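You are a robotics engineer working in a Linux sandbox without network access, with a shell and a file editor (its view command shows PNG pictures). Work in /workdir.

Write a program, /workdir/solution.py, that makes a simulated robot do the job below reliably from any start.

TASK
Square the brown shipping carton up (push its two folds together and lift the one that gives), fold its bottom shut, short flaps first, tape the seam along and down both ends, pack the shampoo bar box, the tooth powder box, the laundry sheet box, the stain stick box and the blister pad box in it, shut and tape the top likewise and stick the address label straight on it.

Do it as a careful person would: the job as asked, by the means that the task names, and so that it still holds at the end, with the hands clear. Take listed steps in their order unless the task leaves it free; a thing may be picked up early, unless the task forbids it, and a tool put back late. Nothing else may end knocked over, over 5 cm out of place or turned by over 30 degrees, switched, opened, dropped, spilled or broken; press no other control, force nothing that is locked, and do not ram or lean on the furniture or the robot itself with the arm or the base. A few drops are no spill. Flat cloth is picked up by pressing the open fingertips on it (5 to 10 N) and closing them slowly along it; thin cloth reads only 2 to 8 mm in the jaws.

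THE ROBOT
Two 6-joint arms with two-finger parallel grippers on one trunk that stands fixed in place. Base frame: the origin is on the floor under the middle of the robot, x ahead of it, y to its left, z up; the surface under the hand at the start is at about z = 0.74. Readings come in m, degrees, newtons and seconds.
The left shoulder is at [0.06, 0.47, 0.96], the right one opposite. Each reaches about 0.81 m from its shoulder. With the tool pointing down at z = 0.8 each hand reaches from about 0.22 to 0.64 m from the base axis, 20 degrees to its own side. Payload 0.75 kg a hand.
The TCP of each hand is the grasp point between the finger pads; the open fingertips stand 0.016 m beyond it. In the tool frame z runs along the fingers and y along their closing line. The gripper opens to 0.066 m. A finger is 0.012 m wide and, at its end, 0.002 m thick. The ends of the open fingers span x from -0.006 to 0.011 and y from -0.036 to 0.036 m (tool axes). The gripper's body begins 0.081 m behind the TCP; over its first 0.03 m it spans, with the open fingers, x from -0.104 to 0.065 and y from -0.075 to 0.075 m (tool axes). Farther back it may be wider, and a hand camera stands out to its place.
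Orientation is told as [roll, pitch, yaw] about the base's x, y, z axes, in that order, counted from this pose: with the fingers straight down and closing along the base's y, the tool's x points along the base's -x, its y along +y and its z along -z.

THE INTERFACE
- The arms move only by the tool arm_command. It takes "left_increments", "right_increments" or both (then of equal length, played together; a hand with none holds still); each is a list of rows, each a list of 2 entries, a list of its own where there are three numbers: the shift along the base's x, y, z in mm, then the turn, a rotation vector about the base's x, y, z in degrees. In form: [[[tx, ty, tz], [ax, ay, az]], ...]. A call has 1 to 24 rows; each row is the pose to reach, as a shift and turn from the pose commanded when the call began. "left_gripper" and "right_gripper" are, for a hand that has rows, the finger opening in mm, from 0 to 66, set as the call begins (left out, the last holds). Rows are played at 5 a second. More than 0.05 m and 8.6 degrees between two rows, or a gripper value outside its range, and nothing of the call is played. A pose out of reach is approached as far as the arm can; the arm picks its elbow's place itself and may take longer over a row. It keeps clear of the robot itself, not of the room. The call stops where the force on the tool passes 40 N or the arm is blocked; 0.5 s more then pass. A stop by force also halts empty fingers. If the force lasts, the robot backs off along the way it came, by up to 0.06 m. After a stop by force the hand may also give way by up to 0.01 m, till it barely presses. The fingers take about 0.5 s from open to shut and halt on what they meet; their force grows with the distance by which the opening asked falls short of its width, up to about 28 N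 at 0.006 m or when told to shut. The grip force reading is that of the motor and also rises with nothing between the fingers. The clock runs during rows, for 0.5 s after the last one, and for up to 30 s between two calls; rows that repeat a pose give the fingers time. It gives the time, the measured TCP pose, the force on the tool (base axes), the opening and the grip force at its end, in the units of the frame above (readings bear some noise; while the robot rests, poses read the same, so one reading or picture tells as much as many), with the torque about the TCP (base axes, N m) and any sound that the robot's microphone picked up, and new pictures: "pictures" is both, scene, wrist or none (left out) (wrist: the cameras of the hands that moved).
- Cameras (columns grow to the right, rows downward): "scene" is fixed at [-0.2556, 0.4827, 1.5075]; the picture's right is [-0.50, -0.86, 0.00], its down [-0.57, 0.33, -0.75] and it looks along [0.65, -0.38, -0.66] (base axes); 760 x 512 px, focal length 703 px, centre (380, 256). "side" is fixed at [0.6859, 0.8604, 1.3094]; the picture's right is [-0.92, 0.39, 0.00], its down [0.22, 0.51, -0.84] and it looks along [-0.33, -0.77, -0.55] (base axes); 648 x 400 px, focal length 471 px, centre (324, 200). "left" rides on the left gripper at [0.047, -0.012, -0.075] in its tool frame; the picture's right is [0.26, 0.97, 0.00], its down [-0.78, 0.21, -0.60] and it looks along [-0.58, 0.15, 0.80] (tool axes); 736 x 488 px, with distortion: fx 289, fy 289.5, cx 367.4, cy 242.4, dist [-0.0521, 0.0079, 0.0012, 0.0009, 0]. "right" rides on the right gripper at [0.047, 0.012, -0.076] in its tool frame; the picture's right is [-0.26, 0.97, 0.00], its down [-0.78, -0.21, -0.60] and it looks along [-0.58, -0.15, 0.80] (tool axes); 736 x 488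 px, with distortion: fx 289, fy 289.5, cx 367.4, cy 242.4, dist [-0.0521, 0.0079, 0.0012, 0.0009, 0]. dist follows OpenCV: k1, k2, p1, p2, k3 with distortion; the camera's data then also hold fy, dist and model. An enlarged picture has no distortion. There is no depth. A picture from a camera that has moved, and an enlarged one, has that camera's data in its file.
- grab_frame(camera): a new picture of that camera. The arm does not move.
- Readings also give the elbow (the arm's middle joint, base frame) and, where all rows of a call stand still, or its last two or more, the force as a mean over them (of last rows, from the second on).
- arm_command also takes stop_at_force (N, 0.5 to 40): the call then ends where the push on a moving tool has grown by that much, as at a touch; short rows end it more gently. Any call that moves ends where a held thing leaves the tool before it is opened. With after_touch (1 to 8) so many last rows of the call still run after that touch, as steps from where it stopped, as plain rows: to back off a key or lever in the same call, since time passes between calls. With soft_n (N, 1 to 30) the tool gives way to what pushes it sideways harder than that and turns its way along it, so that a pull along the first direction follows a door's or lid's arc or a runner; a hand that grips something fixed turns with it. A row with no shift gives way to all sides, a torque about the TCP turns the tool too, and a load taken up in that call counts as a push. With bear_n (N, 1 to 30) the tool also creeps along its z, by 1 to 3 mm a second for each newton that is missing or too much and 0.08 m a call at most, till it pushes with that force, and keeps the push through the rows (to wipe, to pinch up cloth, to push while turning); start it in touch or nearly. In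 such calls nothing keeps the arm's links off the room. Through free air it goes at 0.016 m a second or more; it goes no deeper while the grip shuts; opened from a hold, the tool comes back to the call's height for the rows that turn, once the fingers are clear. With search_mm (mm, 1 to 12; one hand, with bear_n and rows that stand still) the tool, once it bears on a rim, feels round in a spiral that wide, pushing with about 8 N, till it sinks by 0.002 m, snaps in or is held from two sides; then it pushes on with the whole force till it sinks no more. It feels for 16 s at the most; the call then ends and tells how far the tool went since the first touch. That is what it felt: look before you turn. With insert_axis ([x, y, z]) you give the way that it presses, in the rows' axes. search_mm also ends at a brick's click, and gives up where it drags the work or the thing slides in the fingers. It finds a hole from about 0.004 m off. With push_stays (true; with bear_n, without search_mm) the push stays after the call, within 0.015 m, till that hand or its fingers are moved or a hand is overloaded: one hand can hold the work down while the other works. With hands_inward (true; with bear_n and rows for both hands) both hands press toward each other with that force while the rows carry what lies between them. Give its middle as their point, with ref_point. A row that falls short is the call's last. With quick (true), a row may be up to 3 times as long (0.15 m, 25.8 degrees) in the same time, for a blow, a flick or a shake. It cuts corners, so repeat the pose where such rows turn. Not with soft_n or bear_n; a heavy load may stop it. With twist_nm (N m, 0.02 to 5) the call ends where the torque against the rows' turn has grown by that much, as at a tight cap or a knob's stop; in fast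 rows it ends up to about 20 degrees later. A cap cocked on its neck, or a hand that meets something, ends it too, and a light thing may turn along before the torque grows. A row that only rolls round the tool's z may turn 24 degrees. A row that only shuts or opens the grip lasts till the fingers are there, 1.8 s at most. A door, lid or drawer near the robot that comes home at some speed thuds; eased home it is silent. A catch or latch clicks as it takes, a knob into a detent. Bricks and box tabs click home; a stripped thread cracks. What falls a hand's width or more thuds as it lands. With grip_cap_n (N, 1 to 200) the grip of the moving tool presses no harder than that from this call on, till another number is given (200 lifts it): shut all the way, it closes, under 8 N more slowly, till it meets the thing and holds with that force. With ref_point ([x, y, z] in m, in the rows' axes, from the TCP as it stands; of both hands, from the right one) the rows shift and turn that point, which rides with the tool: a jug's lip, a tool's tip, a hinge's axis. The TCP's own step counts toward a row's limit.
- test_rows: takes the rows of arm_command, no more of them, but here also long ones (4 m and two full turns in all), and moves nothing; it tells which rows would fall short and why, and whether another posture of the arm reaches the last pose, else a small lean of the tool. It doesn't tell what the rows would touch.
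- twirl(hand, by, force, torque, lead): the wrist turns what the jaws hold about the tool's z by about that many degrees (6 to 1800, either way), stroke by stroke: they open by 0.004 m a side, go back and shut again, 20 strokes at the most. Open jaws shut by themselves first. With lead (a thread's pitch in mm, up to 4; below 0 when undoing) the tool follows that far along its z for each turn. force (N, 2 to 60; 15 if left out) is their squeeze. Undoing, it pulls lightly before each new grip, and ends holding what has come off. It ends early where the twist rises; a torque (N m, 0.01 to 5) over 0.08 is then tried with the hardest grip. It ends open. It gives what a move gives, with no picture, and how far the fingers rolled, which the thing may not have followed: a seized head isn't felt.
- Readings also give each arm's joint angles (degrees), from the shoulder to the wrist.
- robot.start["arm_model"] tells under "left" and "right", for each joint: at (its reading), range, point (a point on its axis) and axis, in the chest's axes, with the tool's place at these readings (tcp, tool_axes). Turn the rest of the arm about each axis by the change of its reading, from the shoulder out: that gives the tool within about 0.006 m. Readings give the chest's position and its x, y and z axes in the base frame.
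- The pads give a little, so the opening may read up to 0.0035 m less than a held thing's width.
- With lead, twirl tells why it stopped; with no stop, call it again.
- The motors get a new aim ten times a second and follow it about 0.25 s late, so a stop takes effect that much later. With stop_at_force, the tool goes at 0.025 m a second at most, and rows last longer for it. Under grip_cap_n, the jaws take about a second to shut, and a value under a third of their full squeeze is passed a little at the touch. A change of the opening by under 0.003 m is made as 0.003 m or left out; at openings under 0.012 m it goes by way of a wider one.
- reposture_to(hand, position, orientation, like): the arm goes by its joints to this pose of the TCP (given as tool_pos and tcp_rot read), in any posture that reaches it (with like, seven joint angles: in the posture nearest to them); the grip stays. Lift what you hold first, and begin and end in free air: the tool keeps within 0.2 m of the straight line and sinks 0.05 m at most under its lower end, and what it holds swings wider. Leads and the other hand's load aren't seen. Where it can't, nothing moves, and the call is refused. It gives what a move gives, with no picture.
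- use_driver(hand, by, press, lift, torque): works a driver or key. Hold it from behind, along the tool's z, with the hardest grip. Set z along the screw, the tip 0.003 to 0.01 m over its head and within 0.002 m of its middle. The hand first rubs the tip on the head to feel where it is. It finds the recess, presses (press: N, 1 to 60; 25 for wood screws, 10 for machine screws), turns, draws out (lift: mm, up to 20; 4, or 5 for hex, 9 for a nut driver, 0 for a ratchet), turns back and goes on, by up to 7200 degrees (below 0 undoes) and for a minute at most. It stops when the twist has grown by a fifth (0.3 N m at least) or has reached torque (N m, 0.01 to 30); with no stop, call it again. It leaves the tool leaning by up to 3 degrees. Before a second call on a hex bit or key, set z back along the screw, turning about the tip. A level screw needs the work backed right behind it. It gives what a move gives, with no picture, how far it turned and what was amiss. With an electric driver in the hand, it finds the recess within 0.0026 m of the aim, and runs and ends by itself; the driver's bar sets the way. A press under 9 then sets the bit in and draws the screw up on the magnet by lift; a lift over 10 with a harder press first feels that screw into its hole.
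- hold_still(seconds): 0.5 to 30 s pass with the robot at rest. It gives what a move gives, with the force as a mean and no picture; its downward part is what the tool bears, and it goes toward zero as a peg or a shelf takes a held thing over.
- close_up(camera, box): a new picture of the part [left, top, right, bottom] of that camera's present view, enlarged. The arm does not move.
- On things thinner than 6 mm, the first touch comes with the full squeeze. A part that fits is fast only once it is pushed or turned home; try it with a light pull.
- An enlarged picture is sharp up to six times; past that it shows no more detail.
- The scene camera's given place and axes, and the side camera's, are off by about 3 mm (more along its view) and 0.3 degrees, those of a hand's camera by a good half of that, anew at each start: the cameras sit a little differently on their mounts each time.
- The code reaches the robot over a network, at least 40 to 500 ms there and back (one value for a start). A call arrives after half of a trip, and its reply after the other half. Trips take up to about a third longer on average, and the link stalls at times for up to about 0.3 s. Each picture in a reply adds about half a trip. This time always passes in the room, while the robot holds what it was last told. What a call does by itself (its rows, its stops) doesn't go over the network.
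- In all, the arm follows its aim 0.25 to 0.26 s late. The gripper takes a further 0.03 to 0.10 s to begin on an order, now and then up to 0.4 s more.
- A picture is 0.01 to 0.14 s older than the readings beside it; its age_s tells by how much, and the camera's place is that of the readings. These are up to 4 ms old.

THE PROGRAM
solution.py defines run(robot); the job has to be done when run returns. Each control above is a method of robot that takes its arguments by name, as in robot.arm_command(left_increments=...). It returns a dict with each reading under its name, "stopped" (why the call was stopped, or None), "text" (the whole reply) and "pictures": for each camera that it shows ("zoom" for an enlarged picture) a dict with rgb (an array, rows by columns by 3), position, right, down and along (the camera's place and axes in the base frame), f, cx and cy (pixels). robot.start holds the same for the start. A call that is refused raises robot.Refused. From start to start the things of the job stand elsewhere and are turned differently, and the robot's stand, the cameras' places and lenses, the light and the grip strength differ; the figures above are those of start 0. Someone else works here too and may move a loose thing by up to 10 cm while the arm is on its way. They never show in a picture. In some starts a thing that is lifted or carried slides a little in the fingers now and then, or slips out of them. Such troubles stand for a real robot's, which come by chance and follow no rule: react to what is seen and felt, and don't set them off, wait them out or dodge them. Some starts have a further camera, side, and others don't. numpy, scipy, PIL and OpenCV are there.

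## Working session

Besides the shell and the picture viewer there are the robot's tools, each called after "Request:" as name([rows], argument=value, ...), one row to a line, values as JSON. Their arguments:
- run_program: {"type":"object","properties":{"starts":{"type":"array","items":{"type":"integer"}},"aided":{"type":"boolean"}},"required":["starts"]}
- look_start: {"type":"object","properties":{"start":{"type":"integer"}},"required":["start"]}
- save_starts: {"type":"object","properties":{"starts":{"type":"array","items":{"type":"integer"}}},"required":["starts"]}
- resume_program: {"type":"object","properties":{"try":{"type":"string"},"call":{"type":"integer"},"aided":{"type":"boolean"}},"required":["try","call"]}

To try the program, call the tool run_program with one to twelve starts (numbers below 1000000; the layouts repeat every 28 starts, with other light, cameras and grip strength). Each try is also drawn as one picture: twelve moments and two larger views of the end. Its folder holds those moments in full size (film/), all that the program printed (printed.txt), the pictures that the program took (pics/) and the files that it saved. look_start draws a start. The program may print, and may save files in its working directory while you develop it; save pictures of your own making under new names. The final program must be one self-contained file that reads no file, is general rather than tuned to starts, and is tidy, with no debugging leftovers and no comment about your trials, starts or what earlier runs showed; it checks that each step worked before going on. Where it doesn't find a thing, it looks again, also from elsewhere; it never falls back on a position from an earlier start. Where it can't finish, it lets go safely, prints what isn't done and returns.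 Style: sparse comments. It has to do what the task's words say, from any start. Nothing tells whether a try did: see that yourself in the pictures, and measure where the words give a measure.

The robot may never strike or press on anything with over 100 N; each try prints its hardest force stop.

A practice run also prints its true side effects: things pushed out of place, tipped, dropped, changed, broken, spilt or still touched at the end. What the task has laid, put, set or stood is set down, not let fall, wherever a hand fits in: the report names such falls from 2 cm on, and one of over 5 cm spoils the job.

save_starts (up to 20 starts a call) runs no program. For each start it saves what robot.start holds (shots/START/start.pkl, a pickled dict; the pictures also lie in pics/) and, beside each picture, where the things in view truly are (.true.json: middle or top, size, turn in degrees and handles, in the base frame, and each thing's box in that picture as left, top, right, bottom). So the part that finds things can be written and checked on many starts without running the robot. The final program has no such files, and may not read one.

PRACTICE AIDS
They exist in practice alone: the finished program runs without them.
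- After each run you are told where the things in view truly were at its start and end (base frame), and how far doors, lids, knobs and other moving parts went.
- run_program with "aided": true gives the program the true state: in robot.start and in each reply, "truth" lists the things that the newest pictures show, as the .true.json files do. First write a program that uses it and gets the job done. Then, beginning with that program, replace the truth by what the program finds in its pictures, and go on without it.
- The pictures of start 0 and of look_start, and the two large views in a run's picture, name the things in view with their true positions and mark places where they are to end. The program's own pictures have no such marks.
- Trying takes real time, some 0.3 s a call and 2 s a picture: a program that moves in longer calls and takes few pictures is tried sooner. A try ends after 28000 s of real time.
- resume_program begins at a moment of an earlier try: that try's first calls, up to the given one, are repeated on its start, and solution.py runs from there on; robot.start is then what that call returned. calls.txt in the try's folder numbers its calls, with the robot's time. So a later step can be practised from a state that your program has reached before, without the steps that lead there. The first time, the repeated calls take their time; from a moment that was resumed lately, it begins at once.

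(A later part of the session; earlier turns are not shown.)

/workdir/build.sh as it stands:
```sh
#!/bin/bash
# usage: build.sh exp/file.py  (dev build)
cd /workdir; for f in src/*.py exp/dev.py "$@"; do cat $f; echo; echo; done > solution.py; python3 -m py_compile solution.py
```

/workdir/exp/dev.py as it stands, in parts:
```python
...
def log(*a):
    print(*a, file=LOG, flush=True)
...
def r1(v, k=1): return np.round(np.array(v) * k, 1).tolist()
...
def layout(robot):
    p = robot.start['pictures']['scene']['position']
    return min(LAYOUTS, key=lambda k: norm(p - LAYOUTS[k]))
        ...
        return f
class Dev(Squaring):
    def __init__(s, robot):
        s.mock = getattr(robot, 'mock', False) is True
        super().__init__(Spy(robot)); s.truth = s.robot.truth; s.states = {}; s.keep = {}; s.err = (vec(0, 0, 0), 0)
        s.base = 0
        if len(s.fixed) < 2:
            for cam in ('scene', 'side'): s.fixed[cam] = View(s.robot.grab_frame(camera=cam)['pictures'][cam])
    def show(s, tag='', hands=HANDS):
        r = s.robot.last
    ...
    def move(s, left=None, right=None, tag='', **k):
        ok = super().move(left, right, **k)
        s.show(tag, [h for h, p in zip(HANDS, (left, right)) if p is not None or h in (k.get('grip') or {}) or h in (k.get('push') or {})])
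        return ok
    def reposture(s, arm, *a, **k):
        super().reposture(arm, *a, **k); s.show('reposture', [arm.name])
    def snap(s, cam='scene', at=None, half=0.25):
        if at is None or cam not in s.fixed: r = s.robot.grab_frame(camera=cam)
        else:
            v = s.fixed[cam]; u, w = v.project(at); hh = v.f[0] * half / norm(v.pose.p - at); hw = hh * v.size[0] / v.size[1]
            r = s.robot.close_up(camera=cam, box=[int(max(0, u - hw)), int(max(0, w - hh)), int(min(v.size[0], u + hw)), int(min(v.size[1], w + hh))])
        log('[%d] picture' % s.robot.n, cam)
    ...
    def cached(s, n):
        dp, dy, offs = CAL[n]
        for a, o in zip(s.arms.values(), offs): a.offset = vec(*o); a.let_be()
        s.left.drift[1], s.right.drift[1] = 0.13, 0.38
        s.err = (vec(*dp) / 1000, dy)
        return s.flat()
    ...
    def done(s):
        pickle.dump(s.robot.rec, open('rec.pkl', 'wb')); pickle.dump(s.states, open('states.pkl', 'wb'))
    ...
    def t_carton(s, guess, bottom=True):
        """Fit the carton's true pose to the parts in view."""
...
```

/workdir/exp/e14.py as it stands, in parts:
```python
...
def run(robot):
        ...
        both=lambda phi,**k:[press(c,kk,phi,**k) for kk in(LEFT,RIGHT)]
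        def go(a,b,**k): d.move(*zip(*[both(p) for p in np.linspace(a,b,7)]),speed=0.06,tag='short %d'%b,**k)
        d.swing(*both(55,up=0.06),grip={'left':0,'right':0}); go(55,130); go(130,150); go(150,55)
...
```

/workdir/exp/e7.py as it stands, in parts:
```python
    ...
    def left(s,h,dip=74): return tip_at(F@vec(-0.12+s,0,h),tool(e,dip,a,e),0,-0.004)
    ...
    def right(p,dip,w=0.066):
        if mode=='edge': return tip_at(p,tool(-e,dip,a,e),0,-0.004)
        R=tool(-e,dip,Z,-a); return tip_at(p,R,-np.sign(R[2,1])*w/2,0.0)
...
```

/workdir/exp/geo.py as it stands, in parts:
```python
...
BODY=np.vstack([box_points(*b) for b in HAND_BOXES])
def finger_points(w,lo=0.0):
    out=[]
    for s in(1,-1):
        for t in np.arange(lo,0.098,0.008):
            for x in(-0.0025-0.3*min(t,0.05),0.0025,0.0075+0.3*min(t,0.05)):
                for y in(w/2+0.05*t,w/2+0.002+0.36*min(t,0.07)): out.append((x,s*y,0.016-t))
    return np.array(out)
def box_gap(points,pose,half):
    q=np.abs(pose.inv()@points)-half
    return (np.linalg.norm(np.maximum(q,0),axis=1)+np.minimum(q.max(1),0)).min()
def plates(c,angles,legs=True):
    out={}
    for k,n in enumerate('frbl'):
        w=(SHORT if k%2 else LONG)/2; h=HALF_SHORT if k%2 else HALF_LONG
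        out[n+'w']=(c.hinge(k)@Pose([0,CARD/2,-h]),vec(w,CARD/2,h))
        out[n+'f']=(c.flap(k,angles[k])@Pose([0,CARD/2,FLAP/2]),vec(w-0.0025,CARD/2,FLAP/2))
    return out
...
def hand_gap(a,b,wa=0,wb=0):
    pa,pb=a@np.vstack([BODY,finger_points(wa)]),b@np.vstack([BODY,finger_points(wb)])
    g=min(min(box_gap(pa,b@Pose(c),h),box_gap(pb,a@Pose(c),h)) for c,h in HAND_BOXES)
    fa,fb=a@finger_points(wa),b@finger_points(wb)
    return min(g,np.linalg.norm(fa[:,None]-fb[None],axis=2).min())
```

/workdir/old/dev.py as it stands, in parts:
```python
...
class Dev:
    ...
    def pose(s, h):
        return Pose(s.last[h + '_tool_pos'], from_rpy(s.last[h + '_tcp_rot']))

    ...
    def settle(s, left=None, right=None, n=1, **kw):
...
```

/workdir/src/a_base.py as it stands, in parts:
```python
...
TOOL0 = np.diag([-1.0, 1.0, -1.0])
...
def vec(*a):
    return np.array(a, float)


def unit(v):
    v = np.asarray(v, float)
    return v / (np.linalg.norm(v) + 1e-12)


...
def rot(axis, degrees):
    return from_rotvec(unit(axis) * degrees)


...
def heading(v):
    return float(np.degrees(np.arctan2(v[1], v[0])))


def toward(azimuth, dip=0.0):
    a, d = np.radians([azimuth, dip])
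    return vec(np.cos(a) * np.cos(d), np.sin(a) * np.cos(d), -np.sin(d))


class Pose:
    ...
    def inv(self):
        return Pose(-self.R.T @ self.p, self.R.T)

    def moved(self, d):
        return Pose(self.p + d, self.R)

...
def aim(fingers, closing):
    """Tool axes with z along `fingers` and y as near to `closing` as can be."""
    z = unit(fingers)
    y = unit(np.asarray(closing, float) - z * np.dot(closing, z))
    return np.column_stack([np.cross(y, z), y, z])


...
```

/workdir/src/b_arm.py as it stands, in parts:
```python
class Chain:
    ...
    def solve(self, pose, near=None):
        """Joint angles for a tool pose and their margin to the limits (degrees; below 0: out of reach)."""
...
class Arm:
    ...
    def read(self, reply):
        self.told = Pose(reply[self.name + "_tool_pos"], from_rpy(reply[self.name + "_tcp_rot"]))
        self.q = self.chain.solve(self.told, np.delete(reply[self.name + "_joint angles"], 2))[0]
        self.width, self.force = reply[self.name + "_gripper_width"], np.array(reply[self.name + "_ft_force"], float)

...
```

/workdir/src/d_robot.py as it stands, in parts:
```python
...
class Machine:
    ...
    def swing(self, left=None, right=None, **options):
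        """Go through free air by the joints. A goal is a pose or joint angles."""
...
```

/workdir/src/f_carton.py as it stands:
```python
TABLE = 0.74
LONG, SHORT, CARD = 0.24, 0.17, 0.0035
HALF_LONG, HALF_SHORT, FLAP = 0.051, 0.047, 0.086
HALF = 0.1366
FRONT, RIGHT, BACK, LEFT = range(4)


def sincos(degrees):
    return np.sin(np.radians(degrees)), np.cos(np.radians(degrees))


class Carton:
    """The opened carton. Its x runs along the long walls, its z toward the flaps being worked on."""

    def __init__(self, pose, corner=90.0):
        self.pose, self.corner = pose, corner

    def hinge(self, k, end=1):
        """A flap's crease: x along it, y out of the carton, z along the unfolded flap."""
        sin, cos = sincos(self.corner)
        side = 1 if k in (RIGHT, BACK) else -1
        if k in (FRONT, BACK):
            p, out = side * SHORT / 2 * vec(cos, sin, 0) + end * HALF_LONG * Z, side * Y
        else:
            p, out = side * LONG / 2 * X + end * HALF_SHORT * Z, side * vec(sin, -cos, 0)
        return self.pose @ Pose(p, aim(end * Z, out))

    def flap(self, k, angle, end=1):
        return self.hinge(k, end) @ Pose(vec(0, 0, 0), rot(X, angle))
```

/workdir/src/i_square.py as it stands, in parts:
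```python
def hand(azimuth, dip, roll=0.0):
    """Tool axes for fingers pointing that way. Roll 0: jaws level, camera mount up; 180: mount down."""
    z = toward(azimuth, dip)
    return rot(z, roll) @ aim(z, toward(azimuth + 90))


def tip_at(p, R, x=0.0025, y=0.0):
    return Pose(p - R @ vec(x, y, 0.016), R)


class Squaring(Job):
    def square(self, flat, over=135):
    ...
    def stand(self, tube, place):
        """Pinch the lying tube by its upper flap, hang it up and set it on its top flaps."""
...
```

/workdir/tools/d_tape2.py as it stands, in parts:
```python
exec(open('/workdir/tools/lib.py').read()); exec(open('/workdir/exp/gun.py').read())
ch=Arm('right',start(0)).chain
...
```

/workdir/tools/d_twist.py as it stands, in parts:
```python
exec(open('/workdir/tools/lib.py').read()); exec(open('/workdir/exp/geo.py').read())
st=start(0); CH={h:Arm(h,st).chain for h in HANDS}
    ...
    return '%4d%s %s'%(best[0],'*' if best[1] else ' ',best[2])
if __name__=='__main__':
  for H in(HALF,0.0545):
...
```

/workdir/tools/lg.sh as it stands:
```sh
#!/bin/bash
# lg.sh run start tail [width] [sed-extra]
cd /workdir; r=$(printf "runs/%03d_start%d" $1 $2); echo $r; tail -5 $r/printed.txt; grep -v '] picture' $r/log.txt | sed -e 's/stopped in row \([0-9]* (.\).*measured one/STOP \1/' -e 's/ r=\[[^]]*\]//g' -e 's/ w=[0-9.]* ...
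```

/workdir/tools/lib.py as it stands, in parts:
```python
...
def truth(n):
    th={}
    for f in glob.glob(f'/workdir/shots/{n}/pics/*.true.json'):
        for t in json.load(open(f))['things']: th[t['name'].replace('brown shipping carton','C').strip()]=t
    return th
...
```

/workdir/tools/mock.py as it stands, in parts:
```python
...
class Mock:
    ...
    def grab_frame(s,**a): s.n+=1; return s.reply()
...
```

```bash
cd /workdir; cat > tools/d_close.py <<'E'
exec(open('/workdir/tools/lib.py').read()); exec(open('/workdir/exp/geo.py').read())
c=Carton(Pose([0,0,-HALF_LONG]))
def one(w,s,lo=0.0):
    p=finger_points(w,lo); return p[np.sign(p[:,1])==s]
def rep(tag,P,w,phi,psi):
    pl=plates(c,[phi,psi,phi,psi]); A=P@vec(0.0025,w/2,0.016); B=P@vec(0.0025,-w/2,0.016)
    g=lambda pts,n: 1000*box_gap(P@pts,*pl[n])
    body=min((g(BODY,n),n) for n in pl); O=Pose([0,0,0],rot(Z,180))@P
    print('%-14s A%s B%s | A: own %3d other %3d short %3d shaft-short %3d wall %3d | B: own %3d shaft %3d short %3d | body %3d %s hands %d'%(tag,np.round(A*1000).astype(int),np.round(B*1000).astype(int),g(one(w,1),'ff'),g(one(w,1),'bf'),g(one(w,1),'lf'),g(one(w,1,0.03),'lf'),g(one(w,1),'lw'),g(one(w,-1),'ff'),g(one(w,-1,0.03),'ff'),g(one(w,-1),'lf'),*body,1000*hand_gap(P,O,w,w)))
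def short(psi,r=0.055,y=-0.05,dip=42,roll=-40,w=0.066):
    return tip_at(c.flap(LEFT,psi)@vec(y,CARD+0.002,r),hand(0,dip,roll),0.0025,w/2)
def long(phi,r,u,dip,roll,w):
    return tip_at(c.flap(FRONT,phi)@vec(-u,CARD+0.003,r),hand(0,dip,roll),0.0025,-w/2)
if __name__=='__main__':
    for psi in(0,30,60,90,102): rep('short %d'%psi,short(psi,y=-0.047),0.066,0,psi)
    for k in ((8,0.024,-0.04,42,-45,0.066),(20,0.032,-0.04,42,-55,0.066),(30,0.036,-0.04,42,-58,0.066),(40,0.045,-0.04,42,-55,0.066),(40,0.06,-0.045,42,-50,0.044),(40,0.072,-0.05,42,-25,0.044),(40,0.072,-0.05,42,0,0.044),(40,0.072,-0.05,42,35,0.044),(60,0.068,-0.055,42,38,0.044),(75,0.066,-0.06,42,30,0.044),(90,0.064,-0.06,42,15,0.044)):
        rep('long %d %d'%(k[0],k[4]),long(*k),k[-1],k[0],90)
E
python tools/d_close.py
```

```text
short 0        A[-125  -47   51] B[-97 -98  83] | A: own  36 other 112 short   0 shaft-short  17 wall  51 | B: own   5 shaft  20 short  22 | body  77 lf hands 238
short 30       A[-97 -47  46] B[-69 -98  78] | A: own  31 other 103 short   1 shaft-short  29 wall  50 | B: own   4 shaft  16 short  18 | body  55 ff hands 184
short 60       A[-75 -47  28] B[-47 -98  60] | A: own  27 other  99 short   0 shaft-short  24 wall  39 | B: own   2 shaft   2 short  23 | body  26 ff hands 142
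short 90       A[-65 -47   2] B[-37 -98  33] | A: own  27 other  98 short  -1 shaft-short   7 wall  17 | B: own  -1 shaft  -1 short  35 | body   4 ff hands 123
short 102      A[-65 -47 -10] B[-37 -98  21] | A: own  27 other  98 short  -1 shaft-short   0 wall   5 | B: own  -1 shaft  -1 short  39 | body   1 ff hands 123
long 8 -45     A[-71 -41 -10] B[-40 -88  25] | A: own  29 other  88 short   0 shaft-short   0 wall   4 | B: own  -1 shaft  -1 short  24 | body   2 ff hands 129
long 20 -55    A[-76 -42  -8] B[-40 -80  32] | A: own  21 other  80 short  -1 shaft-short  -1 wall   5 | B: own   0 shaft   2 short  30 | body   6 ff hands 149
long 30 -58    A[-77 -38  -7] B[-40 -73  34] | A: own  20 other  66 short  -1 shaft-short   0 wall   6 | B: own   0 shaft   6 short  32 | body  13 ff hands 151
long 40 -55    A[-76 -23  -2] B[-40 -61  39] | A: own  21 other  37 short  -1 shaft-short   5 wall  11 | B: own   1 shaft  12 short  37 | body  19 ff hands 137
long 40 -50    A[-68 -23  25] B[-45 -51  50] | A: own   4 other  21 short  22 shaft-short  31 wall  39 | B: own   1 shaft  13 short  48 | body  31 ff hands 128
long 40 -25    A[-62  -4  46] B[-50 -44  59] | A: own  19 other  16 short  42 shaft-short  52 wall  60 | B: own   2 shaft  15 short  56 | body  41 bf hands 111
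long 40 0      A[-50   0  59] B[-50 -44  59] | A: own  30 other  15 short  56 shaft-short  69 wall  82 | B: own   0 shaft  10 short  56 | body  41 ff hands 93
long 40 35     A[-33  -8  78] B[-50 -44  59] | A: own  24 other  32 short  75 shaft-short  90 wall 110 | B: own  -1 shaft   4 short  55 | body  41 ff hands 61
long 60 38     A[-37   5  60] B[-55 -29  40] | A: own  22 other  11 short  57 shaft-short  72 wall  93 | B: own  -1 shaft   8 short  36 | body  46 ff hands 67
long 75 30     A[-45  15  40] B[-60 -23  23] | A: own  22 other  14 short  36 shaft-short  51 wall  70 | B: own  -1 shaft  10 short  19 | body  53 bf hands 88
long 90 15     A[-52  22  15] B[-60 -21   7] | A: own  23 other   7 short  11 shaft-short  25 wall  42 | B: own   0 shaft  10 short   3 | body  56 ff hands 105
```

```bash
cd /workdir; tools/lg.sh 26 9 50 200 's/ l \[[^]]*\]/ l/;s/ r \[[^]]*\]/ r/' | grep -A9 -m2 "^carton" | tail -14; head -3 runs/026_start9/calls.txt | cut -c1-150
```

```text
carton [404.8, -27.7, 875.8] yaw -104.2 z [-0. -0. 1.] th 87.7 parts 10 res 1.5 bbf=-1.5 fbf=-1.4 ftf=-1.3 lbf=66.6 lw=87.7 rbf=66.0 C=[321, -3, 876]/-104/90
[68] t=112.5 | l d=[-0.5 0.7 1.7] F=[5 -8 2] | r d=[-1.2 0.0 2.3] F=[-11 -7 -4] # bbf=-1.5 fbf=-1.4 ftf=-1.3 lbf=66.6 lw=87.7 rbf=66.0 C=[321 -3 876]/-104/90
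[69] t=113.8 | l d=[-0.5 0.8 1.1] F=[1 0 3] | r d=[-1.9 0.5 1.2] F=[12 8 1] # bbf=-1.5 fbf=-1.4 ftf=-1.3 lbf=66.6 lw=87.7 rbf=66.0 C=[321 -3 876]/-104/90
[70] long 12 t=115.6 | l d=[-10.3 -3.1 0.9] F=[-10 10 -2] | r d=[13.1 -13.5 2.7] F=[14 5 1] # bbf=5.7 fbf=5.7 ftf=0.6 lbf=66.6 lw=89.9 rbf=66.0 C=[319 -8 876]/-108/90
[71] long 25 t=116.9 | l d=[-23.6 -8.8 4.6] F=[-14 13 2] | r d=[29.2 -27.7 6.7] F=[18 2 3] # bbf=5.8 fbf=5.8 lbf=66.6 lw=89.9 rbf=66.0 C=[322 -18 876]/-108/90
[72] long 40 t=118.4 | l d=[-35.6 -16.2 13.4] F=[-20 17 9] | r d=[48.4 -43.8 15.3] F=[23 0 6] # bbf=5.9 fbf=6.0 ftf=-1.9 lbf=66.6 lw=89.9 rbf=66.1 C=[326 -29 876]/-108/90
[73] long 60 t=119.8 STOP 4 (r | l d=[-0.0 -0.0 -0.0] F=[1 -2 1] | r d=[-0.0 -0.0 -0.0] F=[-6 -5 -1] # bbf=4.6 fbf=5.5 ftf=-1.6 lbf=66.6 lw=89.9 rbf=65.9 C=[331 -37 876]/-109/90
[75] back t=122.5 STOP 10 (r | l d=[-0.0 -0.0 -0.0] F=[-1 1 0] | r d=[-0.0 -0.0 -0.0] F=[5 2 2] # bbf=5.1 fbf=5.6 ftf=-1.6 lbf=66.6 lw=89.9 rbf=66.0 C=[334 -38 876]/-109/90
1 3.3 s arm_command
2 5.0 s arm_command
3 6.4 s arm_command
```

```bash
cd /workdir; python - <<'E'
s=open('src/f_carton.py').read()
s=s.replace("self.pose, self.corner = pose, corner\n","self.pose, self.corner, self.yaw = pose, corner, heading(pose.R[:, 0])\n")
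open('src/f_carton.py','w').write(s)
s=open('exp/dev.py').read()
s=s.replace("class Dev(Squaring)","class Dev(Taping)")
s+='''    def t_held(s, guess):
        """The gun's pose in the hand, from the truth."""
        g = s.truth.get('red tape gun')
        if s.mock or not g: return guess
        P = s.right.pose; c = P.inv() @ (np.array(g['centre']) + s.err[0]); a = P.R.T @ unit(np.array(g['centre']) - g['handles'][0])
        dip, side = np.degrees(np.arctan2(-a[0], a[2])), np.degrees(np.arcsin(a[1])) - 9.9
        R = aim(toward(0, dip), Y).T @ rot(Z, side)
        log('held', r1(c, 1000), 'dip %.1f side %.1f w %.1f' % (dip, side, s.right.width * 1000), s.robot.last['right_ft_torque'])
        return Pose(c, R)
    def t_roller(s, c):
        if s.mock: return
        G = s.right.pose @ s.t_held(None); L = c.pose.inv() @ G; r = L @ ROLLER - (HALF_LONG + CARD) * Z
        log('   roller', r1(r, 1000), 'pitch %.1f yaw %.1f tilt %.1f' % (np.degrees(np.arctan2(-L.R[2, 0], -L.R[0, 0])), np.degrees(np.arcsin(-L.R[0, 2])), np.degrees(np.arcsin(L.R[2, 2]))))
'''
open('exp/dev.py','w').write(s)
E
cat > src/j_fold.py <<'E'
ENDS = ((LEFT, FRONT, 0), (RIGHT, BACK, 180))


def on_short_flaps(carton, angle, across=-0.047, out=0.0, up=0.0):
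    """Both hands astride opposite corners: one finger on the short flap, the other outside the long flap."""
    return [tip_at(carton.flap(short, angle) @ vec(across - 0.6 * out, CARD + 0.002 + out, 0.045) + up * Z, hand(carton.yaw + turn, 45, -40), y=0.033)
            for short, _, turn in ENDS]


def on_long_flaps(carton, angle, radius, along, roll, jaws):
    return [tip_at(carton.flap(long, angle) @ vec(along, CARD + 0.003, radius), hand(carton.yaw + turn, 45, roll), y=-jaws / 2)
            for _, long, turn in ENDS]


def astride_seam(carton, along, up=0.0):
    return tip_at(carton.pose @ vec(along, 0, HALF_LONG + CARD + up), hand(carton.yaw, 48), 0.0075)


class Folding(Squaring):
    def both(self, poses, **options):
        return self.move(*zip(*poses), **options)

    def fold(self, tube):
        """Pinch the corners square, fold the short flaps and the long ones over them. The left hand stays on the seam."""
        for arm in self.arms.values():
            arm.point = vec(0.0025, 0, 0.016)
        carton = Carton(tube.pose @ Pose(vec(0, 0, 0), rot(Z, 0.35 * (tube.corner - 90))))
        self.swing(*on_short_flaps(tube, 0, out=0.022, up=0.06), grip={"left": 66, "right": 66})
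        self.move(*on_short_flaps(tube, 0, out=0.022), speed=0.08)
        self.settle(self.left, self.right, within=0.002, tries=1)
        if abs(tube.corner - 90) > 2:
            self.both([on_short_flaps(tube, 0, -0.041), on_short_flaps(Carton(carton.pose, 93), 5, -0.041)], speed=0.03, tag='square')
        self.both([on_short_flaps(carton, angle) for angle in (8, 25, 42)], speed=0.05, tag='short 42')
        self.both([on_short_flaps(carton, angle) for angle in (60, 78, 97)], speed=0.05, tag='short 97')
        self.both([on_long_flaps(carton, *key, 0.066) for key in ((8, 0.026, 0.048, -45), (20, 0.033, 0.047, -55))], speed=0.03, turn=20, tag='long 20')
        self.both([on_long_flaps(carton, *key, 0.066) for key in ((30, 0.037, 0.046, -58), (42, 0.046, 0.045, -55))], speed=0.03, turn=20, tag='long 42')
        self.both([on_long_flaps(carton, 42, *key, 0.044) for key in ((0.06, 0.047, -48), (0.07, 0.05, -25), (0.07, 0.052, 0), (0.07, 0.055, 35))],
                  grip={"left": 44, "right": 44}, speed=0.05, tag='out')
        self.both([on_long_flaps(carton, *key, 0.044) for key in ((60, 0.067, 0.06, 38), (75, 0.065, 0.065, 30), (90, 0.063, 0.07, 15))], speed=0.05, tag='long 90')
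        self.left.point = vec(0.0075, 0, 0.016)
        self.move(astride_seam(carton, -0.078), speed=0.04, tag='astride')
        self.move(right=self.right.goal.moved(0.06 * Z + 0.04 * carton.pose.R[:, 0]), push={"left": -14 * Z}, tag='hold')
        return carton
E
cat > src/k_tape.py <<'E'
ROLLER = vec(0.1415, -0.0505, 0)


def gun_at(roller, azimuth, pitch):
    """The gun upright, its roller at that place, drawn toward the azimuth with its handle raised by the pitch."""
    way = toward(azimuth)
    side = np.cross(Z, way)
    R = rot(side, 90 - pitch) @ np.column_stack([-Z, -way, side])
    return Pose(roller - R @ ROLLER, R)


def gun_grasp(dip):
    return Pose(vec(-0.075, -0.019, -0.003), aim(toward(0, dip), Y))


class Taping(Folding):
    def take_gun(self, gun):
        arm = self.right
        grasp = gun @ gun_grasp(44)
        above = grasp.moved(0.1 * Z)
        self.reposture(arm, above, arm.chain.solve(above, vec(0, 0, 0, 0, -30, 0))[0])
        self.move(right=grasp.moved(0.03 * Z), grip={"right": 60})
        self.settle(arm, tries=1)
        self.move(right=grasp, speed=0.05)
        self.move(grip={"right": 0}, rest=3)
        held = gun_grasp(28).inv().moved(vec(-0.008, 0.001, 0.001))
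        arm.load, arm.point = [(-3.4 * Z, held @ vec(0.02, 0, 0))], held @ ROLLER
        self.move(right=grasp.moved(0.13 * Z), speed=0.08, tag='lift')
        return held
E
cat > exp/e21.py <<'E'
def run(robot):
    d=Dev(robot); L,Rt=d.left,d.right
    try:
        n=layout(robot); F=d.cached(n); d.square(F,137)
        m=F@vec(0.085,0,0)
        tube=d.t_carton(Carton(Pose(F@vec(0.155,0,0.085),np.column_stack([F.R[:,0],Z,-F.R[:,1]])),73))
        place=Carton(Pose([0.39,np.clip(0,m[1]-0.03,m[1]+0.03),TABLE+HALF],rot(Z,-90)),tube.corner)
        d.stand(tube,place)
        c=d.t_carton(place)
        if c.pose.R[2,2]<0.95: return
        c=d.fold(c); d.snap('scene',c.pose.p,0.2)
        d.swing(right=Pose([0.4,-0.3,1.0],TOOL0),grip={'right':66}); d.robot.grab_frame(camera='right'); d.keep['c']=d.t_carton(c).pose
    finally: d.done()
E
./build.sh exp/e21.py; python tools/mock.py 9 22 26
```

```text
start 9 calls 55 t 97
call 37 row 5 right ['jump [ 62.  -8. 125. -76.  21.  14.]->[ 60.  -6. 119. -51.  22. -10.]']
start 22 calls 55 t 98
start 26 calls 55 t 97
```

Request:
run_program(starts=[9,22,26], aided=true)

```text
start 9: the program ran to its end; ended at 91 s after 53 calls; force stops 0; side effects: none; picture: runs/035_start9/film.png
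truly, at the start (base frame, m): brown shipping carton middle [0.447, 0.091, 0.742], turned -94.0 degrees; shampoo bar box middle [0.374, 0.376, 0.757], turned -178.0 degrees; brown shipping carton inside top [0.402, 0.095, 0.828], turned -94.0 degrees; tooth powder box middle [0.51, 0.356, 0.758], turned -23.0 degrees; laundry sheet box middle [0.598, 0.466, 0.755], turned 5.0 degrees; stain stick box middle [0.545, 0.561, 0.756], turned -170.0 degrees; blister pad box middle [0.732, 0.308, 0.753], turned -6.0 degrees; address label middle [0.538, -0.456, 0.815], turned -97.0 degrees; brown shipping carton back bottom flap middle [0.34, -0.071, 0.752], turned to 0.0 degrees (shut 90.0, open 0.0); brown shipping carton right bottom flap middle [0.341, -0.106, 0.745], turned to -0.0 degrees (shut 90.0, open 0.0); brown shipping carton front bottom flap middle [0.353, 0.098, 0.742], turned to 0.0 degrees (shut 90.0, open 0.0); brown shipping carton back wall middle [0.434, -0.078, 0.752], turned to 178.0 degrees (shut 90.0, open 0.0); brown shipping carton left bottom flap middle [0.36, 0.133, 0.749], turned to 0.0 degrees (shut 90.0, open 0.0); brown shipping carton left wall middle [0.449, 0.126, 0.749], turned to 2.0 degrees (shut 90.0, open 0.0); brown shipping carton back top flap middle [0.527, -0.085, 0.752], turned to 0.0 degrees (shut 90.0, open 0.0); brown shipping carton front top flap middle [0.54, 0.084, 0.742], turned to 0.0 degrees (shut 90.0, open 0.0)
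truly, at the end (base frame, m): brown shipping carton middle [0.362, 0.006, 0.876], turned -145.0 degrees; shampoo bar box middle [0.374, 0.376, 0.757], turned -178.0 degrees; brown shipping carton inside top [0.412, -0.065, 0.921], turned -145.0 degrees; tooth powder box middle [0.51, 0.356, 0.758], turned -23.0 degrees; laundry sheet box middle [0.598, 0.466, 0.755], turned 5.0 degrees; stain stick box middle [0.545, 0.561, 0.756], turned -170.0 degrees; blister pad box middle [0.732, 0.308, 0.753], turned -6.0 degrees; address label middle [0.538, -0.456, 0.815], turned -97.0 degrees; brown shipping carton front bottom flap middle [0.361, 0.007, 0.97], turned to -1.3 degrees (shut 90.0, open 0.0); brown shipping carton left bottom flap middle [0.519, 0.012, 0.966], turned to 1.4 degrees (shut 90.0, open 0.0); brown shipping carton left wall middle [0.52, 0.013, 0.876], turned to 97.7 degrees (shut 90.0, open 0.0); brown shipping carton front top flap middle [0.362, 0.005, 0.783], turned to 1.2 degrees (shut 90.0, open 0.0); brown shipping carton right bottom flap middle [0.322, -0.128, 0.966], turned to 1.2 degrees (shut 90.0, open 0.0); brown shipping carton back bottom flap middle [0.48, -0.122, 0.97], turned to -0.6 degrees (shut 90.0, open 0.0); brown shipping carton left top flap middle [0.52, 0.013, 0.787], turned to -0.0 degrees (shut 90.0, open 0.0); brown shipping carton right wall middle [0.322, -0.128, 0.876], turned to 97.7 degrees (shut 90.0, open 0.0)
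truly, parts that move: brown shipping carton back bottom flap turns from 90 (shut) to 0 (open) degrees: 0 at the start, -8.1 to 1.6 on the way, -0.6 at the end; brown shipping carton right bottom flap turns from 90 (shut) to 0 (open) degrees: -0 at the start, -1.5 to 8.6 on the way, 1.2 at the end; brown shipping carton front bottom flap turns from 90 (shut) to 0 (open) degrees: 0 at the start, -10.7 to 2.7 on the way, -1.3 at the end; brown shipping carton back wall turns from 90 (shut) to 0 (open) degrees: 178 at the start, 45 to 178 on the way, 57.4 at the end; brown shipping carton left bottom flap turns from 90 (shut) to 0 (open) degrees: 0 at the start, -6.7 to 4.8 on the way, 1.4 at the end; brown shipping carton left wall turns from 90 (shut) to 0 (open) degrees: 2 at the start, 2 to 135 on the way, 97.7 at the end; brown shipping carton back top flap turns from 90 (shut) to 0 (open) degrees: 0 at the start, 0 to 1 on the way, 1 at the end; brown shipping carton front top flap turns from 90 (shut) to 0 (open) degrees: 0 at the start, 0 to 1.2 on the way, 1.2 at the end

start 22: the program ran to its end; ended at 95 s after 53 calls; force stops 0; side effects: wj carton is still touched; wj carton left is still touched; wj carton left bottom is still touched; picture: runs/035_start22/film.png
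truly, at the start (base frame, m): brown shipping carton middle [0.402, 0.041, 0.742], turned -86.0 degrees; shampoo bar box middle [0.338, 0.303, 0.757], turned 49.0 degrees; brown shipping carton inside top [0.358, 0.038, 0.828], turned -86.0 degrees; tooth powder box middle [0.333, 0.446, 0.758], turned 85.0 degrees; laundry sheet box middle [0.433, 0.28, 0.755], turned -88.0 degrees; stain stick box middle [0.668, 0.173, 0.756], turned 108.0 degrees; blister pad box middle [0.568, 0.31, 0.753], turned -175.0 degrees; address label middle [0.563, -0.48, 0.815], turned -90.0 degrees; brown shipping carton back bottom flap middle [0.319, -0.134, 0.752], turned to 0.0 degrees (shut 90.0, open 0.0); brown shipping carton front bottom flap middle [0.309, 0.035, 0.742], turned to 0.0 degrees (shut 90.0, open 0.0); brown shipping carton right bottom flap middle [0.326, -0.169, 0.745], turned to -0.0 degrees (shut 90.0, open 0.0); brown shipping carton left bottom flap middle [0.31, 0.07, 0.749], turned to 0.0 degrees (shut 90.0, open 0.0); brown shipping carton back wall middle [0.413, -0.128, 0.752], turned to 178.0 degrees (shut 90.0, open 0.0); brown shipping carton left wall middle [0.4, 0.076, 0.749], turned to 2.0 degrees (shut 90.0, open 0.0); brown shipping carton right wall middle [0.415, -0.164, 0.745], turned to 2.0 degrees (shut 90.0, open 0.0); brown shipping carton left top flap middle [0.49, 0.082, 0.749], turned to 0.0 degrees (shut 90.0, open 0.0)
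truly, at the end (base frame, m): brown shipping carton middle [0.367, 0.048, 0.878], turned -148.0 degrees; shampoo bar box middle [0.338, 0.303, 0.757], turned 49.0 degrees; tooth powder box middle [0.333, 0.446, 0.758], turned 85.0 degrees; laundry sheet box middle [0.433, 0.28, 0.755], turned -88.0 degrees; stain stick box middle [0.668, 0.173, 0.756], turned 108.0 degrees; blister pad box middle [0.568, 0.31, 0.753], turned -175.0 degrees; address label middle [0.563, -0.48, 0.815], turned -90.0 degrees; brown shipping carton left bottom flap middle [0.531, 0.051, 0.966], turned to -1.2 degrees (shut 90.0, open 0.0); brown shipping carton front bottom flap middle [0.368, 0.05, 0.972], turned to -1.3 degrees (shut 90.0, open 0.0); brown shipping carton left wall middle [0.53, 0.049, 0.876], turned to 101.0 degrees (shut 90.0, open 0.0); brown shipping carton left top flap middle [0.529, 0.048, 0.786], turned to -0.1 degrees (shut 90.0, open 0.0); brown shipping carton front top flap middle [0.366, 0.048, 0.784], turned to -0.1 degrees (shut 90.0, open 0.0); brown shipping carton back bottom flap middle [0.487, -0.079, 0.972], turned to -1.4 degrees (shut 90.0, open 0.0); brown shipping carton back wall middle [0.485, -0.079, 0.878], turned to 79.0 degrees (shut 90.0, open 0.0); red tape gun middle [0.467, -0.341, 0.769], turned 10.0 degrees; brown shipping carton right bottom flap middle [0.324, -0.079, 0.97], turned to 0.3 degrees (shut 90.0, open 0.0)
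truly, parts that move: brown shipping carton back bottom flap turns from 90 (shut) to 0 (open) degrees: 0 at the start, -10.9 to 1.7 on the way, -1.4 at the end; brown shipping carton front bottom flap turns from 90 (shut) to 0 (open) degrees: 0 at the start, -7 to 1.7 on the way, -1.3 at the end; brown shipping carton right bottom flap turns from 90 (shut) to 0 (open) degrees: -0 at the start, -0 to 7.9 on the way, 0.3 at the end; brown shipping carton left bottom flap turns from 90 (shut) to 0 (open) degrees: 0 at the start, -2.7 to 8.3 on the way, -1.2 at the end; brown shipping carton back wall turns from 90 (shut) to 0 (open) degrees: 178 at the start, 45 to 178 on the way, 79 at the end; brown shipping carton left wall turns from 90 (shut) to 0 (open) degrees: 2 at the start, 2 to 135 on the way, 101 at the end; brown shipping carton right wall turns from 90 (shut) to 0 (open) degrees: 2 at the start, 2 to 135 on the way, 101.2 at the end; brown shipping carton left top flap turns from 90 (shut) to 0 (open) degrees: 0 at the start, -0.1 to 0 on the way, -0.1 at the end

start 26: the program ran to its end; ended at 66 s after 38 calls; force stops 1, the hardest at 40 N; side effects: none; picture: runs/035_start26/film.png
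truly, at the start (base frame, m): brown shipping carton middle [0.423, 0.145, 0.742], turned -96.0 degrees; shampoo bar box middle [0.499, 0.537, 0.757], turned -27.0 degrees; brown shipping carton inside top [0.379, 0.15, 0.828], turned -96.0 degrees; tooth powder box middle [0.386, 0.497, 0.758], turned 83.0 degrees; laundry sheet box middle [0.302, 0.346, 0.755], turned -26.0 degrees; stain stick box middle [0.45, 0.38, 0.756], turned -91.0 degrees; blister pad box middle [0.564, 0.408, 0.753], turned 50.0 degrees; address label middle [0.647, -0.303, 0.815], turned -75.0 degrees; brown shipping carton back bottom flap middle [0.312, -0.014, 0.752], turned to 0.0 degrees (shut 90.0, open 0.0); brown shipping carton right bottom flap middle [0.313, -0.049, 0.745], turned to -0.0 degrees (shut 90.0, open 0.0); brown shipping carton back wall middle [0.406, -0.024, 0.752], turned to 178.0 degrees (shut 90.0, open 0.0); brown shipping carton front bottom flap middle [0.33, 0.155, 0.742], turned to 0.0 degrees (shut 90.0, open 0.0); brown shipping carton left bottom flap middle [0.337, 0.189, 0.749], turned to 0.0 degrees (shut 90.0, open 0.0); brown shipping carton left wall middle [0.427, 0.18, 0.749], turned to 2.0 degrees (shut 90.0, open 0.0); brown shipping carton back top flap middle [0.499, -0.033, 0.752], turned to 0.0 degrees (shut 90.0, open 0.0); brown shipping carton front top flap middle [0.516, 0.136, 0.742], turned to 0.0 degrees (shut 90.0, open 0.0)
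truly, at the end (base frame, m): brown shipping carton middle [0.422, -0.012, 0.743], turned -96.0 degrees; shampoo bar box middle [0.499, 0.537, 0.757], turned -27.0 degrees; brown shipping carton inside top [0.378, -0.008, 0.829], turned -96.0 degrees; tooth powder box middle [0.386, 0.497, 0.758], turned 83.0 degrees; laundry sheet box middle [0.302, 0.346, 0.755], turned -26.0 degrees; stain stick box middle [0.45, 0.38, 0.756], turned -91.0 degrees; blister pad box middle [0.564, 0.408, 0.753], turned 50.0 degrees; address label middle [0.647, -0.303, 0.815], turned -75.0 degrees; brown shipping carton back wall middle [0.405, -0.181, 0.751], turned to 178.0 degrees (shut 90.0, open 0.0); brown shipping carton left wall middle [0.426, 0.023, 0.75], turned to 2.0 degrees (shut 90.0, open 0.0); brown shipping carton back bottom flap middle [0.311, -0.172, 0.751], turned to 0.0 degrees (shut 90.0, open 0.0); brown shipping carton left bottom flap middle [0.336, 0.032, 0.75], turned to 0.0 degrees (shut 90.0, open 0.0); brown shipping carton front bottom flap middle [0.329, -0.003, 0.743], turned to 0.0 degrees (shut 90.0, open 0.0); brown shipping carton back top flap middle [0.498, -0.191, 0.751], turned to 0.0 degrees (shut 90.0, open 0.0); brown shipping carton front top flap middle [0.515, -0.022, 0.743], turned to -0.0 degrees (shut 90.0, open 0.0); brown shipping carton left top flap middle [0.515, 0.014, 0.75], turned to 0.0 degrees (shut 90.0, open 0.0)
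truly, parts that move: brown shipping carton back bottom flap turns from 90 (shut) to 0 (open) degrees: 0 at the start, 0 to 0 on the way, 0 at the end; brown shipping carton right bottom flap turns from 90 (shut) to 0 (open) degrees: -0 at the start, -0 to -0 on the way, -0 at the end; brown shipping carton back wall turns from 90 (shut) to 0 (open) degrees: 178 at the start, 178 to 178 on the way, 178 at the end; brown shipping carton front bottom flap turns from 90 (shut) to 0 (open) degrees: 0 at the start, 0 to 0 on the way, 0 at the end; brown shipping carton left bottom flap turns from 90 (shut) to 0 (open) degrees: 0 at the start, 0 to 0 on the way, 0 at the end; brown shipping carton left wall turns from 90 (shut) to 0 (open) degrees: 2 at the start, 2 to 2 on the way, 2 at the end; brown shipping carton back top flap turns from 90 (shut) to 0 (open) degrees: 0 at the start, 0 to 0 on the way, 0 at the end; brown shipping carton front top flap turns from 90 (shut) to 0 (open) degrees: 0 at the start, 0 to 0 on the way, -0 at the end
```

```bash
cd /workdir; for s in 9 22 26; do tools/lg.sh 35 $s 17 200 's/ l \[[^]]*\]/ l/;s/ r \[[^]]*\]/ r/;s/ t=[0-9.]*//;s/ [a-z]tf=[-0-9.]*//g'; done
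```

```text
runs/035_start9
[33] | r d=[-2.3 2.3 2.9] F=[-12 -9 -2] # lw=73.3 C=[307 25 877]/-89/90
[34] | r d=[-0.9 1.3 2.7] F=[-11 -9 -3] # lw=73.4 C=[307 23 876]/-90/90
[35] | r d=[-0.8 0.2 1.6] F=[3 4 -3] # lw=73.4 C=[307 23 876]/-90/90
carton [390.2, -0.9, 876.1] yaw -89.7 z [-0. -0. 1.] th 73.4 parts 10 res 0.7 lw=73.4 C=[307, 23, 876]/-90/90
[38] | l d=[0.3 -0.5 1.5] F=[5 -4 2] | r d=[-0.9 1.2 1.4] F=[8 3 0] # lw=73.4 C=[307 23 876]/-90/90
[39] | l d=[-0.2 -0.3 0.8] F=[2 0 3] | r d=[-0.8 0.7 0.3] F=[0 1 3] # lw=73.4 C=[307 23 876]/-90/90
[40] square | l d=[3.4 4.2 -0.3] F=[-6 7 0] | r d=[6.5 -8.1 -0.2] F=[10 0 0] # bbf=1.6 fbf=2.7 lbf=2.0 lw=85.3 rbf=8.3 C=[309 9 876]/-94/90
[41] short 42 | l d=[0.2 0.8 0.8] F=[-6 5 -1] | r d=[3.6 -3.2 0.6] F=[-6 -5 0] # bbf=-0.8 fbf=-1.0 lbf=4.6 lw=122.4 rbf=4.6 C=[311 -36 876]/-98/90
[42] short 97 | l d=[2.1 0.7 4.3] F=[0 4 7] | r d=[6.6 -6.7 0.5] F=[0 -3 2] # bbf=-0.8 fbf=-1.0 lbf=2.9 lw=135.0 rbf=1.9 C=[320 -37 876]/-109/90
[43] long 20 | l d=[-1.3 -1.1 0.5] F=[-4 2 1] | r d=[1.5 -1.7 0.9] F=[8 4 -1] # bbf=-0.8 fbf=-1.0 lbf=1.5 lw=133.0 rbf=1.5 C=[320 -29 876]/-110/90
[44] long 42 | l d=[1.2 2.3 -1.0] F=[-7 6 -1] | r d=[4.9 -4.5 0.6] F=[8 2 -2] # bbf=-0.8 fbf=-1.0 lbf=1.5 lw=135.0 rbf=1.4 C=[308 -11 876]/-127/90
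[45] out STOP 14 (l | l d=[-0.0 -0.0 -0.0] F=[1 0 2] | r d=[-0.0 -0.0 -0.0] F=[2 0 0] # bbf=-7.4 fbf=-6.1 lbf=4.8 lw=134.1 rbf=8.6 C=[353 36 934]/-147/90
[46] long 90 | l d=[27.3 19.0 -0.2] F=[8 7 6] | r d=[-5.5 0.8 -8.5] F=[-1 -5 5] # bbf=-1.5 fbf=-7.2 lbf=-3.6 lw=135.0 rbf=2.8 C=[335 59 878]/-168/89
[47] astride | l d=[22.9 12.5 3.0] F=[3 2 -4] # bbf=-1.5 fbf=-10.7 lbf=-6.7 lw=134.9 rbf=1.5 C=[331 64 878]/-170/89
[48] hold | l d=[-1.8 5.6 -15.8] F=[-2 0 2] | r d=[-1.3 1.4 -4.6] F=[3 3 -3] # bbf=-1.7 fbf=-1.5 lbf=1.5 lw=122.7 rbf=-1.5 C=[308 9 896]/-156/74
[50] | r d=[-3.5 1.1 -5.2] F=[1 1 -4] # bbf=-0.6 fbf=-1.3 lbf=1.4 lw=97.7 rbf=1.2 C=[362 6 876]/-145/90
carton [420.8, -57.7, 876.2] yaw -144.7 z [-0. -0. 1.] th 97.7 parts 10 res 0.8 bbf=-0.6 fbf=-1.3 lbf=1.4 lw=97.7 rbf=1.2 C=[362, 6, 876]/-145/90
runs/035_start22
[33] | r d=[-1.4 1.0 2.2] F=[-12 -9 -2] # bbf=0.6 lw=73.6 C=[303 7 878]/-89/90
[34] | r d=[-0.7 0.7 1.9] F=[-10 -8 -3] # bbf=0.6 lw=73.6 C=[303 6 876]/-89/90
[35] | r d=[0.2 0.7 1.7] F=[3 3 -3] # bbf=0.6 lw=73.6 C=[303 6 876]/-89/90
carton [387.0, -16.7, 876.1] yaw -89.3 z [ 0. -0. 1.] th 73.6 parts 10 res 0.8 bbf=0.6 lw=73.6 C=[303, 6, 876]/-89/90
[38] | l d=[1.1 -0.3 0.1] F=[6 -4 1] | r d=[-0.5 1.0 1.1] F=[11 4 2] # bbf=0.6 lw=73.6 C=[303 6 876]/-89/90
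[39] | l d=[-0.3 -1.1 -0.4] F=[1 -1 2] | r d=[0.1 0.5 1.2] F=[1 -1 3] # bbf=0.6 lw=73.6 C=[303 6 876]/-89/90
[40] square | l d=[2.7 1.6 -0.8] F=[-8 6 -1] | r d=[5.1 -6.7 0.9] F=[11 1 0] # bbf=1.7 fbf=1.7 lbf=6.6 lw=84.9 rbf=6.7 C=[305 -6 876]/-93/90
[41] short 42 | l d=[0.9 0.9 -0.9] F=[-6 7 0] | r d=[3.8 -4.1 0.1] F=[-6 -6 0] # bbf=-0.7 fbf=-0.7 lbf=4.7 lw=120.7 rbf=4.7 C=[307 -53 876]/-97/90
[42] short 97 | l d=[1.5 0.2 3.3] F=[0 3 8] | r d=[4.5 -5.3 0.3] F=[3 -1 3] # bbf=-0.7 fbf=-0.8 lbf=1.9 lw=135.0 rbf=1.7 C=[319 -55 876]/-106/90
[43] long 20 | l d=[0.7 1.2 0.4] F=[-5 4 0] | r d=[0.8 -1.2 1.1] F=[9 5 -2] # bbf=-0.7 fbf=-0.8 lbf=1.5 lw=131.8 rbf=1.5 C=[319 -43 877]/-109/90
[44] long 42 | l d=[2.0 3.3 -1.9] F=[-8 6 0] | r d=[5.4 -4.9 1.2] F=[9 3 -2] # bbf=-0.6 fbf=-0.8 lbf=1.4 lw=135.0 rbf=1.5 C=[313 -31 876]/-122/90
[45] out | l d=[51.2 46.6 -1.5] F=[3 22 -2] | r d=[26.2 -35.6 -11.3] F=[-12 -28 -5] # bbf=-10.9 fbf=-7.0 lbf=8.3 lw=135.0 rbf=7.9 C=[346 9 930]/-143/90
[46] long 90 | l d=[54.0 45.3 -5.0] F=[-5 3 5] | r d=[26.6 -37.4 -9.1] F=[1 0 3] # bbf=-1.5 fbf=-3.9 lbf=-2.7 lw=116.9 C=[361 45 876]/-154/90
[47] astride | l d=[53.7 48.9 -7.6] F=[-5 3 -2] # bbf=-1.4 fbf=-1.3 lbf=-1.2 lw=111.8 C=[362 54 876]/-152/90
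[48] hold | l d=[57.0 47.7 -4.5] F=[4 -2 18] | r d=[25.5 -37.3 -9.7] F=[0 2 -6] # bbf=-1.4 fbf=-1.3 lbf=-1.2 lw=101.2 C=[367 49 878]/-148/90
[50] | r d=[25.6 -37.8 -5.8] F=[-6 -3 -2] # bbf=-1.4 fbf=-1.3 lbf=-1.2 lw=101.0 C=[367 49 878]/-148/90
carton [426.3, -15.4, 878.0] yaw -148.1 z [0.01 0.01 1. ] th 101.0 parts 9 res 0.6 bbf=-1.4 fbf=-1.3 lbf=-1.2 lw=101.0 C=[367, 48, 878]/-148/90
runs/035_start26
[20] | l d=[-1.0 0.7 -1.7] F=[6 -4 -6] # lw=2.0 C=[422 -12 743]/-96/0
[21] | l d=[-2.0 0.6 -1.1] F=[0 -1 -4] # lw=2.0 C=[422 -12 743]/-96/0
[22] | r d=[0.5 7.5 4.9] F=[-6 -7 -2] # lw=2.0 C=[422 -12 743]/-96/0
[23] | r d=[-0.5 7.6 6.7] F=[-8 -8 -2] # lw=2.0 C=[422 -12 743]/-96/0
[24] | r d=[0.1 7.5 6.8] F=[-8 -11 0] # lw=2.0 C=[422 -12 743]/-96/0
[25] | r d=[2.9 5.9 5.4] F=[8 9 1] # lw=2.0 C=[422 -12 743]/-96/0
[26] | r d=[2.8 5.6 5.9] F=[8 7 -1] # lw=2.0 C=[422 -12 743]/-96/0
carton [413.4, -96.7, 747.0] yaw -95.8 z [-0.99 0.1 -0. ] th 2.0 parts 10 res 0.6 lw=2.0 C=[422, -12, 743]/-96/0
[29] | r d=[4.1 5.4 7.3] F=[2 2 -5] # lw=2.0 C=[422 -12 743]/-96/0
[30] | r d=[3.7 3.9 3.0] F=[0 4 -7] # lw=2.0 C=[422 -12 743]/-96/0
[31] | r d=[-0.0 -0.0 -0.0] F=[-2 4 -6] # lw=2.0 C=[422 -12 743]/-96/0 || right hand out of reach approached as far as the arm can: row 1 (row 1: the arm would meet the robot's body; short by 0.019 m 
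[32] | r d=[-0.0 -0.0 -0.0] F=[0 3 -4] # lw=2.0 C=[422 -12 743]/-96/0 || right hand out of reach approached as far as the arm can: row 1 (row 1: the arm would meet the robot's body; short by 0.008 m a
[33] | r d=[-0.0 -0.0 -0.0] F=[-2 3 -4] # lw=2.0 C=[422 -12 743]/-96/0 || right hand out of reach approached as far as the arm can: row 1 (row 1: the arm would meet the robot's body; short by 0.025 m 
[34] | r d=[0.2 -3.6 -0.2] F=[-8 -6 -2] # lw=2.0 C=[422 -12 743]/-96/0
[35] | r d=[-0.1 -3.7 -0.2] F=[1 1 0] # lw=2.0 C=[422 -12 743]/-96/0
[36] | r d=[0.1 -3.0 -1.5] F=[1 1 -4] # lw=2.0 C=[422 -12 743]/-96/0
carton [413.4, -96.7, 747.0] yaw -95.8 z [-0.99 0.1 -0. ] th 2.0 parts 10 res 0.5 lw=2.0 C=[422, -12, 743]/-96/0
```

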